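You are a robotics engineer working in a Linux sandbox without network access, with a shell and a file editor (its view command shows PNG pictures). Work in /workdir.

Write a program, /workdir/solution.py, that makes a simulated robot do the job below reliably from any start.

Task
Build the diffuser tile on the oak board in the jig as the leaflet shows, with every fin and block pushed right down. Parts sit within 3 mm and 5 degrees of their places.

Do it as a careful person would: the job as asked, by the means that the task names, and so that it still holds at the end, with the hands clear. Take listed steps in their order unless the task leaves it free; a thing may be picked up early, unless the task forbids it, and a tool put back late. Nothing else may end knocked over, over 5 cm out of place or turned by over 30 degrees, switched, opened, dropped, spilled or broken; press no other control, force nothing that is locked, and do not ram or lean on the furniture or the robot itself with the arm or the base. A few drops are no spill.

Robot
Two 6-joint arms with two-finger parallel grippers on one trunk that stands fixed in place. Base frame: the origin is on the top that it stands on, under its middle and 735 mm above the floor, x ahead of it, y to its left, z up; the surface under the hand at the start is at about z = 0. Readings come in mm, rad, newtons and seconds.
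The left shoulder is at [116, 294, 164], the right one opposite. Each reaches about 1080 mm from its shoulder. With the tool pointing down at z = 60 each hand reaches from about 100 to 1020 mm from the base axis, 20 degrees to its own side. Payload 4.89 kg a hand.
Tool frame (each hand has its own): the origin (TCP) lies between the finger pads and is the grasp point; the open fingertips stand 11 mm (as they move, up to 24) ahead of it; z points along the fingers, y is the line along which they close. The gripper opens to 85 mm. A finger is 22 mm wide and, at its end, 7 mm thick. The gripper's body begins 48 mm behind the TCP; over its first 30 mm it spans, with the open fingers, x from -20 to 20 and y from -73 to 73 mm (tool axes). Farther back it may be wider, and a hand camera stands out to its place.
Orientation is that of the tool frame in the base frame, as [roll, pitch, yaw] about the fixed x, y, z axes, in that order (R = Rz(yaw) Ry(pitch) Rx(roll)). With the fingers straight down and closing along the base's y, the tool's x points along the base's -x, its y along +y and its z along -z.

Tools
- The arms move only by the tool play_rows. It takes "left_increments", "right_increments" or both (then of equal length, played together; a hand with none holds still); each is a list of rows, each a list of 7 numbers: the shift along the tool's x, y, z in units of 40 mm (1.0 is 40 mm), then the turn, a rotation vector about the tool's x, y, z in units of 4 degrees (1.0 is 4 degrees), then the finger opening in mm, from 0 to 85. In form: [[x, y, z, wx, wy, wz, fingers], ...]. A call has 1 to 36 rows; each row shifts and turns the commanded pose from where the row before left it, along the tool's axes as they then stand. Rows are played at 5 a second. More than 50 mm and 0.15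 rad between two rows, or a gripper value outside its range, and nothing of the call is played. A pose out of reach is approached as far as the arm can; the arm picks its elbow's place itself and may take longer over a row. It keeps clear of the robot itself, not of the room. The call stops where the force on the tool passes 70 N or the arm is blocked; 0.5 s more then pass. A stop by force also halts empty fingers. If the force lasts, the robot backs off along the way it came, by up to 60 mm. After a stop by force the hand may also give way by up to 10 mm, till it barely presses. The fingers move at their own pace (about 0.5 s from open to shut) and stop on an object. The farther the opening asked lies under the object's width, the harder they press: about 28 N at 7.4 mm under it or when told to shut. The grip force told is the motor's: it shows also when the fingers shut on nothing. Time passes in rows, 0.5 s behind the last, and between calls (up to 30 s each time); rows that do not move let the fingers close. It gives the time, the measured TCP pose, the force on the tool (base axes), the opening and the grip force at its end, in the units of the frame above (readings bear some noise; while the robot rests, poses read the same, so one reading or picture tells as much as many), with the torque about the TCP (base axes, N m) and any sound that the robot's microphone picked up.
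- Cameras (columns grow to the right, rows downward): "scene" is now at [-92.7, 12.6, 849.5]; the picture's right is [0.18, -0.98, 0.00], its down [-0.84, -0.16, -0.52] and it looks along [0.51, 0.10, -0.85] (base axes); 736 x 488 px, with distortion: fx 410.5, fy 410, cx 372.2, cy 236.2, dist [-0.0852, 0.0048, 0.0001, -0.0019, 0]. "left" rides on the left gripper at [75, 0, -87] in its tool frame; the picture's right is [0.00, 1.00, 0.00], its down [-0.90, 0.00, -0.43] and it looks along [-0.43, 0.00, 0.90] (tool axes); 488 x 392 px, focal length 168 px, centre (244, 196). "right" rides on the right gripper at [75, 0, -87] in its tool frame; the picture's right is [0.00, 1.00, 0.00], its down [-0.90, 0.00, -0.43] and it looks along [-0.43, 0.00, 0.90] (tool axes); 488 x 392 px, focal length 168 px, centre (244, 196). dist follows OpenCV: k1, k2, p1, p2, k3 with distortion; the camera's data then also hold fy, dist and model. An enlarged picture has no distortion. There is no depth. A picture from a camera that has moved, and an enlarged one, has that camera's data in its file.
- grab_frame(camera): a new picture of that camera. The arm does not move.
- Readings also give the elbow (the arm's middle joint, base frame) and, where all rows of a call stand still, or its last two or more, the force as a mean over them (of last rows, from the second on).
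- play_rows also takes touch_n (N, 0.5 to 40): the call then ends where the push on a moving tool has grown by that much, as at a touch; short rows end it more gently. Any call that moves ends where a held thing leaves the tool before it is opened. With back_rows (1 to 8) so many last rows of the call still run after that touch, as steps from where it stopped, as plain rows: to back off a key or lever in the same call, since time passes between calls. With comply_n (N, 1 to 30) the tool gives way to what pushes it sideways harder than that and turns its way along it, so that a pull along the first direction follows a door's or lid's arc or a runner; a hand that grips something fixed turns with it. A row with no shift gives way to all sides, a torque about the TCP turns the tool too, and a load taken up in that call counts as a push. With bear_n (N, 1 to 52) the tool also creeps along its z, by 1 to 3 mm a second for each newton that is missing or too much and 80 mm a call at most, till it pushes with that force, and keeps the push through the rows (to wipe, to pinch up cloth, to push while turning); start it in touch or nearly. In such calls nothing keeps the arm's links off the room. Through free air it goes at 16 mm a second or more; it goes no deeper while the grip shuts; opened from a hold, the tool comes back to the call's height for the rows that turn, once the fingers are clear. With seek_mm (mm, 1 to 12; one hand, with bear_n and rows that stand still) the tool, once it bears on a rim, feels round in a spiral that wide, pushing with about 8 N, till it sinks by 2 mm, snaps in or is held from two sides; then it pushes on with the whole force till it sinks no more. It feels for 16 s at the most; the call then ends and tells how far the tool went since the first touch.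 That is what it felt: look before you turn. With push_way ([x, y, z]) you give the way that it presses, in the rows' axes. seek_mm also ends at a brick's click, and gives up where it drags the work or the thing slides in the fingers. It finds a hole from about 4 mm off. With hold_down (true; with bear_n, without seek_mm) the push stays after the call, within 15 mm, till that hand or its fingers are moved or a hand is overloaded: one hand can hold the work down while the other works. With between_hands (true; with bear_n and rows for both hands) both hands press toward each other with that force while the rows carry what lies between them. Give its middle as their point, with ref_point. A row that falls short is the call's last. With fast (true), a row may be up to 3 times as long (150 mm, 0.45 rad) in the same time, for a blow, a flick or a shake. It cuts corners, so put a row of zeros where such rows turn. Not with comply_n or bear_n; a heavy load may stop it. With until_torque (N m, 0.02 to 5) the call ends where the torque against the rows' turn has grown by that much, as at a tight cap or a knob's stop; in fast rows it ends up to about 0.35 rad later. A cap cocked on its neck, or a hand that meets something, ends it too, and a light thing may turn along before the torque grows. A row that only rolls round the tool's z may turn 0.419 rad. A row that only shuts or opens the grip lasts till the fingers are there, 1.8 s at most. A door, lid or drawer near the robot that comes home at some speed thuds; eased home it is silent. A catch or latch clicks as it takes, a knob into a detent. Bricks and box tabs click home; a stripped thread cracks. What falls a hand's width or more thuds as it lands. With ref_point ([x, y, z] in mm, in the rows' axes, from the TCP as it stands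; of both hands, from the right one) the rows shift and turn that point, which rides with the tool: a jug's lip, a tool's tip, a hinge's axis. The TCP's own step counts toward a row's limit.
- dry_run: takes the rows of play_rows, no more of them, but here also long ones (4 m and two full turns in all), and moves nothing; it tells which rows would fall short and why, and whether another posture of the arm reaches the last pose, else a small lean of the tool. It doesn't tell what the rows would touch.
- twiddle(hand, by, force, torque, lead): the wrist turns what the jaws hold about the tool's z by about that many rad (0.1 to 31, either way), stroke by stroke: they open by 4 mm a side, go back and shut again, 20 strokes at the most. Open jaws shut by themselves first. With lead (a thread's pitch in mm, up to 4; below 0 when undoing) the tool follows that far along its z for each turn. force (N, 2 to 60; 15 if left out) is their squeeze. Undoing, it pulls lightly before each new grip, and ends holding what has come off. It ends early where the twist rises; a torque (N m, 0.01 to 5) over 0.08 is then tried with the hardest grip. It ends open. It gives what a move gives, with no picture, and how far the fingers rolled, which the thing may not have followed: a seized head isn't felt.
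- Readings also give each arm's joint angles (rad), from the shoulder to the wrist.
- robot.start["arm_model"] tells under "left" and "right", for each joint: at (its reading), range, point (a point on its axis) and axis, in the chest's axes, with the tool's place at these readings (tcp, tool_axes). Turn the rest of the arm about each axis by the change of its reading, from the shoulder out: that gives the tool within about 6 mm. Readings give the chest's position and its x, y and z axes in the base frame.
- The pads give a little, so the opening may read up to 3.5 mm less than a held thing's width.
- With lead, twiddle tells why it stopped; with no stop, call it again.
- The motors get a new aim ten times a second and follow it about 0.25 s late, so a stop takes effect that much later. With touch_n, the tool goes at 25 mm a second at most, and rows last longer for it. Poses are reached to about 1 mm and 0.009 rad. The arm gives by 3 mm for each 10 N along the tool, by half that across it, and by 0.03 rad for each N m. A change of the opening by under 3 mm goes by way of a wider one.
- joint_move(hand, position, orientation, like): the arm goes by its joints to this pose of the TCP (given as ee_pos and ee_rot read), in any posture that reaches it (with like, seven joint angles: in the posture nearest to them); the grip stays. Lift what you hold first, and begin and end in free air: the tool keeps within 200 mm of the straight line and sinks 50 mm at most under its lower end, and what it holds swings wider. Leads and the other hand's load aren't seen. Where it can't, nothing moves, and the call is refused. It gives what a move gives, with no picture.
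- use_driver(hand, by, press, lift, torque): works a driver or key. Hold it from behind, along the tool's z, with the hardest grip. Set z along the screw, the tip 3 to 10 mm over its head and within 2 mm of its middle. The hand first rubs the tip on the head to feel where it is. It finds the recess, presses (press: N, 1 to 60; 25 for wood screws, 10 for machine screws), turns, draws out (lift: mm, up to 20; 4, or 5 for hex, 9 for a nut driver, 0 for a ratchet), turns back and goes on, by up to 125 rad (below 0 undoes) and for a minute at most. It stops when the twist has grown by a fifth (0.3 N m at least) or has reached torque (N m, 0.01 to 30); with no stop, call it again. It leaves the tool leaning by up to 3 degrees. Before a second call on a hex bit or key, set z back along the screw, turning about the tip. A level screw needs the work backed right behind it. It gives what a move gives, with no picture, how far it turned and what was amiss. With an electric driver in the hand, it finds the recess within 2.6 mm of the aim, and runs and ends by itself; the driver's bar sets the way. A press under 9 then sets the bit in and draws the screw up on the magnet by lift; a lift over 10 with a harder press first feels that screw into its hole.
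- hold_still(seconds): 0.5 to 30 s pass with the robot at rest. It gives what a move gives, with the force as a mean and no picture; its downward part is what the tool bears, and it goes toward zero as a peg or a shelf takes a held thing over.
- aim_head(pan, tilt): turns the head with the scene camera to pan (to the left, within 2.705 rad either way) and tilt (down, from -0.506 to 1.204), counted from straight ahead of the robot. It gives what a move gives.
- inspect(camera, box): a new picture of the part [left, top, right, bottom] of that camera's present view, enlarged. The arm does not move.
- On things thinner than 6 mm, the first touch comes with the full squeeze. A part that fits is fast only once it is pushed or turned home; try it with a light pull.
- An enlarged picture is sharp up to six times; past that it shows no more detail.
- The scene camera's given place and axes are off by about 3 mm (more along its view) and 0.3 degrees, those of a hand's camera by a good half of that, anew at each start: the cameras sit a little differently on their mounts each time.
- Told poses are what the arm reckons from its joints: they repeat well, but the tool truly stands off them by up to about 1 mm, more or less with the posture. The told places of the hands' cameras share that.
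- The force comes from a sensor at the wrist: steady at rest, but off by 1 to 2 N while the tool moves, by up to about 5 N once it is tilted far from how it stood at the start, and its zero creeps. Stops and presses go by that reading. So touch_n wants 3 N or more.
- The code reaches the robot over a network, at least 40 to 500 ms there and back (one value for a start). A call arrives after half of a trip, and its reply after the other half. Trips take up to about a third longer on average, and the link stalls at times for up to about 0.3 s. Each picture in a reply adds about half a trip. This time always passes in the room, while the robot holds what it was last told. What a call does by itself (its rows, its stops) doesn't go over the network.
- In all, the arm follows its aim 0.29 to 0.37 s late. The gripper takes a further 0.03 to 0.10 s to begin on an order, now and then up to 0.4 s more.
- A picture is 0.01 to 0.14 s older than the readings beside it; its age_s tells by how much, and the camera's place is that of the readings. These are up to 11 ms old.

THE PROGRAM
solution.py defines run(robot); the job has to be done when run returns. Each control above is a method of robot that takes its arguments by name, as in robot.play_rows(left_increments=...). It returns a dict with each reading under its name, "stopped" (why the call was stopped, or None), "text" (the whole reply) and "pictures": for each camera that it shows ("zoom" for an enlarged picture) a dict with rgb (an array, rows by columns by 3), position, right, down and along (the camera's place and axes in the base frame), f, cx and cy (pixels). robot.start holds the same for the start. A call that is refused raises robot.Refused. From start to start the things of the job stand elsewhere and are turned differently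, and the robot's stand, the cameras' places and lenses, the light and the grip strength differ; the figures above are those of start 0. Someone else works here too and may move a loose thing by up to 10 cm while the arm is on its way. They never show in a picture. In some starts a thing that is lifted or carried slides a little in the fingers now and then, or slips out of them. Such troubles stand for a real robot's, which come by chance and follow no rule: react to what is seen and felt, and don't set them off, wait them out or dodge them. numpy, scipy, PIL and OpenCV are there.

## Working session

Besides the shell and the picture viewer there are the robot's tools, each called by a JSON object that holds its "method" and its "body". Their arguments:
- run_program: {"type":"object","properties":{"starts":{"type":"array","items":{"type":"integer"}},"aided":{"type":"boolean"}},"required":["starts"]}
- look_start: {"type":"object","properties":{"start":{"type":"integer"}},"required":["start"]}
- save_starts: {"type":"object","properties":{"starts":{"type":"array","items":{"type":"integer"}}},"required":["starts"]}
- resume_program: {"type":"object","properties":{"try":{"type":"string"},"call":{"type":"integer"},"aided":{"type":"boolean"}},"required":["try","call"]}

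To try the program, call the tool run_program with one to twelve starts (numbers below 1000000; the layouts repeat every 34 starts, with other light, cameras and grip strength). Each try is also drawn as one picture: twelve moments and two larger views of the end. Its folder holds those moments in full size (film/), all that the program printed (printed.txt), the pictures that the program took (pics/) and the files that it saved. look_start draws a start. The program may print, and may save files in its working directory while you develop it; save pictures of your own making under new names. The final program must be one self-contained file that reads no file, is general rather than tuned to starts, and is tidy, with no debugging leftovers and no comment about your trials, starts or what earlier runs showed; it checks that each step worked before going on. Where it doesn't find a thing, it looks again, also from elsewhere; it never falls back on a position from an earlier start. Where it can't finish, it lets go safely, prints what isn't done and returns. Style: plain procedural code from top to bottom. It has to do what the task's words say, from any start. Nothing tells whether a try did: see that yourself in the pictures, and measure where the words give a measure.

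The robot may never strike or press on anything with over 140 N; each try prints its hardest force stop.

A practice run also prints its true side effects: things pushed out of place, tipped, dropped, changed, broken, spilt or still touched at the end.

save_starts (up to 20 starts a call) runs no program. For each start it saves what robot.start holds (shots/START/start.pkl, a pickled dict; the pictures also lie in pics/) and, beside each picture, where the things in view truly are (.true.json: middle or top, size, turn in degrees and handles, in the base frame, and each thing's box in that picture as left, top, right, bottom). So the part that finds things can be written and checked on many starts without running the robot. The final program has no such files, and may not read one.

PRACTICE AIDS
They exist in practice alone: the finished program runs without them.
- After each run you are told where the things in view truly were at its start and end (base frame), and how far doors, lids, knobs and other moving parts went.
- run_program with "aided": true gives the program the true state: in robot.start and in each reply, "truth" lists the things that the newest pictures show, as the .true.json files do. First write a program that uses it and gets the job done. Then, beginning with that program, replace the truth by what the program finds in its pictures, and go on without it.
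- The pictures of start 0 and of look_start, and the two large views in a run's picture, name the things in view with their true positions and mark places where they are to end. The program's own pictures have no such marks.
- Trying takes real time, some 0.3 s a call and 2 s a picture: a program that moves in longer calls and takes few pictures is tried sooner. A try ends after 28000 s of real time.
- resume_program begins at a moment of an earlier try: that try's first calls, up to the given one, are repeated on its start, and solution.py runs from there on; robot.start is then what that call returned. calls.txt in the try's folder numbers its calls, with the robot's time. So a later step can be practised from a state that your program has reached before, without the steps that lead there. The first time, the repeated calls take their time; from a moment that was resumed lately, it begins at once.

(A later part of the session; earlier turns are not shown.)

```bash
cd /workdir && awk 'length>120{print FILENAME": "FNR": "length}' src/*.py | wc -l; awk 'length>120{print FILENAME": "FNR": "$0}' src/*.py; cat > w/unused.py <<'EOF'
import ast,glob,collections
src=''.join(open(f).read() for f in sorted(glob.glob('/workdir/src/*.py')))
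t=ast.parse(src); loads=collections.Counter(n.id for n in ast.walk(t) if isinstance(n,ast.Name) and isinstance(n.ctx,ast.Load))
for n in t.body:
    if isinstance(n,ast.FunctionDef):
        if loads[n.name]<1: print('unused func',n.name)
        st={m.id for m in ast.walk(n) if isinstance(m,ast.Name) and isinstance(m.ctx,ast.Store)}|{a.arg for a in n.args.args}
        ld={m.id for m in ast.walk(n) if isinstance(m,ast.Name) and isinstance(m.ctx,ast.Load)}
        if st-ld-{'_'}: print('unused locals',n.name,st-ld-{'_'})
        tops={k.name for k in t.body if isinstance(k,ast.FunctionDef)}
        if st&tops: print('shadows',n.name,st&tops)
    if isinstance(n,ast.Assign):
        for m in ast.walk(n):
            if isinstance(m,ast.Name) and isinstance(m.ctx,ast.Store) and loads[m.id]<1: print('unused const',m.id)
at=collections.Counter(n.attr for n in ast.walk(t) if isinstance(n,ast.Attribute) and isinstance(n.ctx,ast.Load))
for n in ast.walk(t):
    if isinstance(n,ast.Call) and getattr(n.func,'id','')=='Record':
        for k in n.keywords:
            if k.arg and not at[k.arg]: print('unused field',k.arg)
EOF
python w/unused.py
```

```text
75
src/00_head.py: 15: SIZE = {"birch": (167, 6, 46), "walnut": (167, 6, 40), "yellow": (40, 40, 26), "teal": (40, 40, 46), "red": (40, 40, 64)}
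src/10_arm.py: 37:     elbow = np.arccos(np.clip((out ** 2 + rise ** 2 - UPPER_ARM ** 2 - FOREARM ** 2) / (2 * UPPER_ARM * FOREARM), -1, 1))
src/10_arm.py: 71:     centres = [a + (b - a) * (k + 1) / count for a, b, (count, _) in zip(points, points[1:], links) for k in range(count)]
src/10_arm.py: 96:     """The least gap around the arm in each posture, up to AMPLE; the other arm counts only with a berth to be given to it."""
src/10_arm.py: 106:     robot = [POST, pedestal(OTHER[hand]) + (0, 0, 0, 22)] + ([standing_balls(job, OTHER[hand]) + (0, 0, 0, berth)] if berth else [])
src/20_motion.py: 107:     """Takes the hand to a posture, giving the other arm a wider berth whenever the robot stops short; says if it got there."""
src/20_motion.py: 130:     stands = [np.array([now[0] + swing, reach, 716, 0, 0, 0]) for swing in np.arange(-12, 13) / 4 for reach in (170, 280)]
src/30_vision.py: 54:     balls = np.vstack([standing_balls(job, hand)[:LINK_BALLS - 2], standing_balls(job, OTHER[hand]), *map(pedestal, SIDE)])
src/30_vision.py: 102:         place = places[scores.argmax()] if stride > 0.3 * pattern.stride else places[scores > scores.max() - 2e-3].mean(0)
src/30_vision.py: 109:     core = shades_at(views, places[:, None] + ring(3 * pattern.stride, 3 * pattern.stride, pattern.inside[:, 2].mean(), 2))
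src/30_vision.py: 140:     inside = np.vstack([ring(400, 175, 1, 5), on_card((-200, 200), up), on_card(np.linspace(-160, 160, 7), (0.05, 0.85, 0.95))])
src/30_vision.py: 141:     around = np.vstack([ring(445, 220, 0, 6), on_card((-222, 222), up), on_card(np.linspace(-190, 190, 7), (1.05, 1.2))])
src/30_vision.py: 153:     inside = np.vstack([grid((-78, -60, -40, 0, 40, 60, 78), lanes, [36]), grid((-45, 0, 45), (-36, 0, 36), [RACK_FLOOR])])
src/30_vision.py: 182:         pairs += [(a + (b - a) * share, a + (b - a) * (share + 0.01)) for share in np.arange(1, count + 1) / (count + 1)]
src/40_survey.py: 8:     return Record(kind=kind, pose=pose, corners=box(*SIZE[kind]), seen_from=None, lost=False, misses=0, stuck=0, presses=0)
src/40_survey.py: 17:         view.shades[silhouettes(view, [carry(leaflet, np.minimum(LEAFLET, (999, 54, 999))) for leaflet in job.leaflets])] = UNSEEN
src/40_survey.py: 22:     wooden = silhouettes(view, [swollen(thing, 5) for thing in job.fixtures + job.parts if thing.kind in ("board", "jig", "rack", *FINS)])
src/40_survey.py: 57:     """A picture of a point, with the camera as nearly above it, or that far aside, as a hand gets; None if neither does."""
src/40_survey.py: 61:         postures = grid(np.arange(-1.9, 2, 0.1), np.arange(270, 860, 45), [height + HAND - 164], [0], [0], np.arange(-3, 4) * 0.8)
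src/40_survey.py: 71:     return next(filter(None, (look_from(job, hand, camera @ inverse(MOUNT), window) for _, hand, camera in options[:4])), None)
src/40_survey.py: 85:     job.board = max((boards[0].pose @ turn(0, 0, k * np.pi / 2) for k in range(4)), key=lambda pose: pose[:3, 1] @ behind)
src/40_survey.py: 88:                      *(Record(kind="jig", pose=job.board @ shift(*corner), corners=box(40, 40, 10)) for corner in box(180, 180, 0)[::2]),
src/40_survey.py: 95:     return len(job.leaflets) == len(racks) == 2 and all((inverse(job.board) @ pose)[1, 3] > 120 for pose in job.leaflets)
src/40_survey.py: 108:     """Brings what is known of the standing blocks up to date with what these pictures show around a pose; gives those seen."""
src/40_survey.py: 126:     """The pose of a standing block, fitted from a guess to the edges of its top and of the sides that face the camera."""
src/40_survey.py: 140:         return project(view, carry(pose_of(numbers), edges + numbers[3] * inward / (length / 2, length / 2, height / 2)))
src/40_survey.py: 156:     sides = np.vstack([outline([(-length / 2, side, height), (length / 2, side, height)], 4) for side in (-width / 2, width / 2)])
src/40_survey.py: 166:     aligned = max((fit(sides, (0, 0, skew), (9, 3, 1), (3, 2, 2)) for skew in np.arange(-4.5, 4.6, 1.5)), key=lambda f: f[1])[0]
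src/40_survey.py: 197:     """Fits the board's place and the camera's mount together, to the grooves as seen from all round; says if that worked."""
src/40_survey.py: 199:     tools = sorted((tool for tool in tools if room_for(job, hand, [tool], 85) > 10), key=lambda tool: posture_of(hand, tool)[5])
src/40_survey.py: 204:     grooves = np.vstack([outline([(x, y + side, BOARD_TOP) for x, side in ((-84, -3.45), (84, -3.45), (84, 3.45), (-84, 3.45),
src/45_locate.py: 12:     """Points about a part's middle: on its edges, with their axis and the normals beside them, on its faces, and inside."""
src/45_locate.py: 17:             edges += [(half * (share * unit[a] + s * unit[b] + t * unit[c]), a, s * unit[b], t * unit[c]) for share in (-0.6, 0, 0.6)]
src/45_locate.py: 18:             faces += [(half * (side * unit[a] + 0.7 * s * unit[b] + 0.7 * t * unit[c]), side * unit[a], half[b] * half[c])
src/45_locate.py: 28:                 edges += [(slotted + x * unit[0] + way * SLOT_WIDTH / 2 - up * SLOT_DEPTH / 2, 2, side, side) for x in LANES]
src/45_locate.py: 32:     inner = grid((-77, -55, -39, -8, 8, 39, 55, 77), (-2, 2), (-13, 13)) if kind in FINS else grid(*np.outer(half - 3, (-1, 0, 1)))
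src/45_locate.py: 36:                   normals=np.vstack([normals, facing]), depths=(np.vstack([points, spots]) * np.vstack([normals, facing])).sum(1),
src/45_locate.py: 52:     """Adds to a view how far each pixel is from an edge in each of eight directions, and what its colour says for the part."""
src/45_locate.py: 60:     view.gaps = [cv2.distanceTransform(np.uint8(~lines | (np.cos(2 * direction - k * np.pi / 4) < 0.75)), cv2.DIST_L2, 3)
src/45_locate.py: 63:     fins = silhouettes(view, [swollen(thing, 1) for thing in without(job.fixtures + job.parts, part) if thing.kind in FINS])
src/45_locate.py: 76:     return lambda points: heights[tuple(np.moveaxis(np.clip(points[..., :2] - middle[:2] + 300.5, 0, 599).astype(int), -1, 0))]
src/45_locate.py: 80:     """How well each pose's edges lie on edges and its outline on its colour, less what it sinks into things or floats."""
src/45_locate.py: 94:         shown = np.add(facing[:, :count] > 0, eye @ marks.others.T > (marks.points[:count] * marks.others).sum(1), dtype=int)
src/45_locate.py: 112:     angles = np.c_[yaw_of(part.pose) + chance.normal(0, 0.15, count) + sometimes(0.5, chance.uniform(-np.pi, np.pi, count)),
src/45_locate.py: 113:                    sometimes(0.4, chance.normal(0, spread[1], count)), quarter + sometimes(0.5, chance.normal(0, spread[0], count))]
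src/45_locate.py: 131:             view.nearness = np.array([np.pad((each - cv2.blur(each, (41, 41)) - 0.1) * (view.shades != UNSEEN), 1) for each in near])
src/45_locate.py: 139:             steps[:, 0], spins[:, :5] = 0, np.vstack([(0, 0, 0), np.eye(3) * np.pi / (2 - (part.kind in FINS)), (0, 0, 0)])
src/45_locate.py: 141:             new_turns = turns[:, None] @ Rotation.from_rotvec(spins.reshape(-1, 3)).as_matrix().reshape(keep, tries, 3, 3)
src/45_locate.py: 173:         views = [look_at(job, point, job.builders[0], 170 + 50 * attempt, 80 * np.array([np.cos(a), np.sin(a)]), WIDE_WINDOW)
src/50_job.py: 28:         alike = [flip @ turn(0, 0, k * np.pi / 2) for flip in (np.eye(4), shift(0, 0, size[2]) @ turn(np.pi, 0, 0)) for k in range(4)]
src/50_job.py: 50:     """The ways in which a hand can take a part, each with what it costs; varied ones may be slanting or off its middle."""
src/50_job.py: 63:             plans.append(Record(hand=hand, part=part, size=size, grip=grip, pose=inverse(grip) @ lie, tool=tool, cost=cost,
src/50_job.py: 68:         postures = np.array([[posture_of(hand, backed(plan.tool, rise)) for rise in (0, HOVER / 2, HOVER)] for plan in group])
src/50_job.py: 70:         gaps = [clearance(job, hand, postures.reshape(-1, 6), opening, skip=part).reshape(-1, 3) for opening in openings]
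src/50_job.py: 76:             plan.cost += (0.1 * distance(plan.tool, job.aim[hand]) + 6 * abs(ends[0, 5] - now[5]) + 15 * (wide.min() <= 3)
src/50_job.py: 79:     return sorted((plan for plan in plans if plan.gap > least and plan.headroom > 1 and plan.failures < 3), key=lambda plan: plan.cost)
src/50_job.py: 88:         plans = [plan for hand in SIDE for plan in grasp_plans(job, hand, part, ON_ITS_SIDE if part.kind in FINS else UPRIGHT, True)]
src/50_job.py: 96:     rooms = [(carry(inverse(thing.pose), points) @ WAYS.T - (thing.corners @ WAYS.T).max(0)).max(-1) for thing in things]
src/50_job.py: 106:     room = room_around(without(job.fixtures + job.parts, part), places + (0, 0, 10)).clip(max=80 if part.kind in BLOCKS else 110)
src/50_job.py: 114:             if any(plan.headroom > 25 and (plan.to_pass or plan.size[2] > 10) for plan in onward_plans(job, part, tool @ hold.pose)):
src/50_job.py: 121:     plans = [plan for part in filter(stands_well, parts) for hand in job.builders for plan in grasp_plans(job, hand, part)]
src/50_job.py: 215:     """Passes a fin that is held across its width to the other hand, which takes it by its top and stands it on the table."""
src/50_job.py: 246:     """Ways to slide a part toward more room with the fingertips on its top, the best first; a fin on edge only goes lengthwise."""
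src/50_job.py: 257:             moves.append((rooms[-1].clip(max=30).mean() + 30 * bool(onward_plans(job, part, shift(*move) @ part.pose)), move))
src/50_job.py: 272:     plan = next((plan for other in nearest if distance(other.pose, part.pose) < 90 for plan in drag_plans(job, other)), None)
src/50_job.py: 324:     """Takes hold of the walnut fin under the fingertips, eases it off the birch fin that it rides on, and tries further along."""
src/50_job.py: 341:     """The poses of the tool that holds the step's part in its seat, the handiest first; those without room are left out."""
src/50_job.py: 377:     """Sets the held block into its cell as deep as the fingers may go, and lets go of it unless it has caught on the rim."""
src/50_job.py: 394:     """Presses ever harder on a part, and works a fin loose that rides on something; gives how far it still stands proud."""
src/50_job.py: 423:     """Whether a part that fell or was let go may stand in the step's seat, and wants pressing rather than taking out."""
src/50_job.py: 433:     """Takes a part to its seat or to a better place; one that stands is first looked at. Gives the part once it is seated."""
src/50_job.py: 498:     steps = [Record(kind="birch", name=f"birch fin {k + 1}", seat=shift(0, -y, BOARD_TOP - GROOVE_DEPTH)) for k, y in enumerate(LANES)]
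src/50_job.py: 499:     steps += [Record(kind="walnut", name=f"walnut fin {k + 1}", seat=spot(x, 0, BOARD_TOP, np.pi / 2)) for k, x in enumerate(LANES)]
src/50_job.py: 507:     """The hand that gets to most of the work, and the other one too if there is a fin or a seat that only it gets to."""
src/50_job.py: 514:     return [second, first] if (seats[second] > seats[first]).any() or (parts[second] > parts[first])[fins].any() else [first]
shadows leg {'travel'}
shadows height_map {'outline'}
unused func run
```

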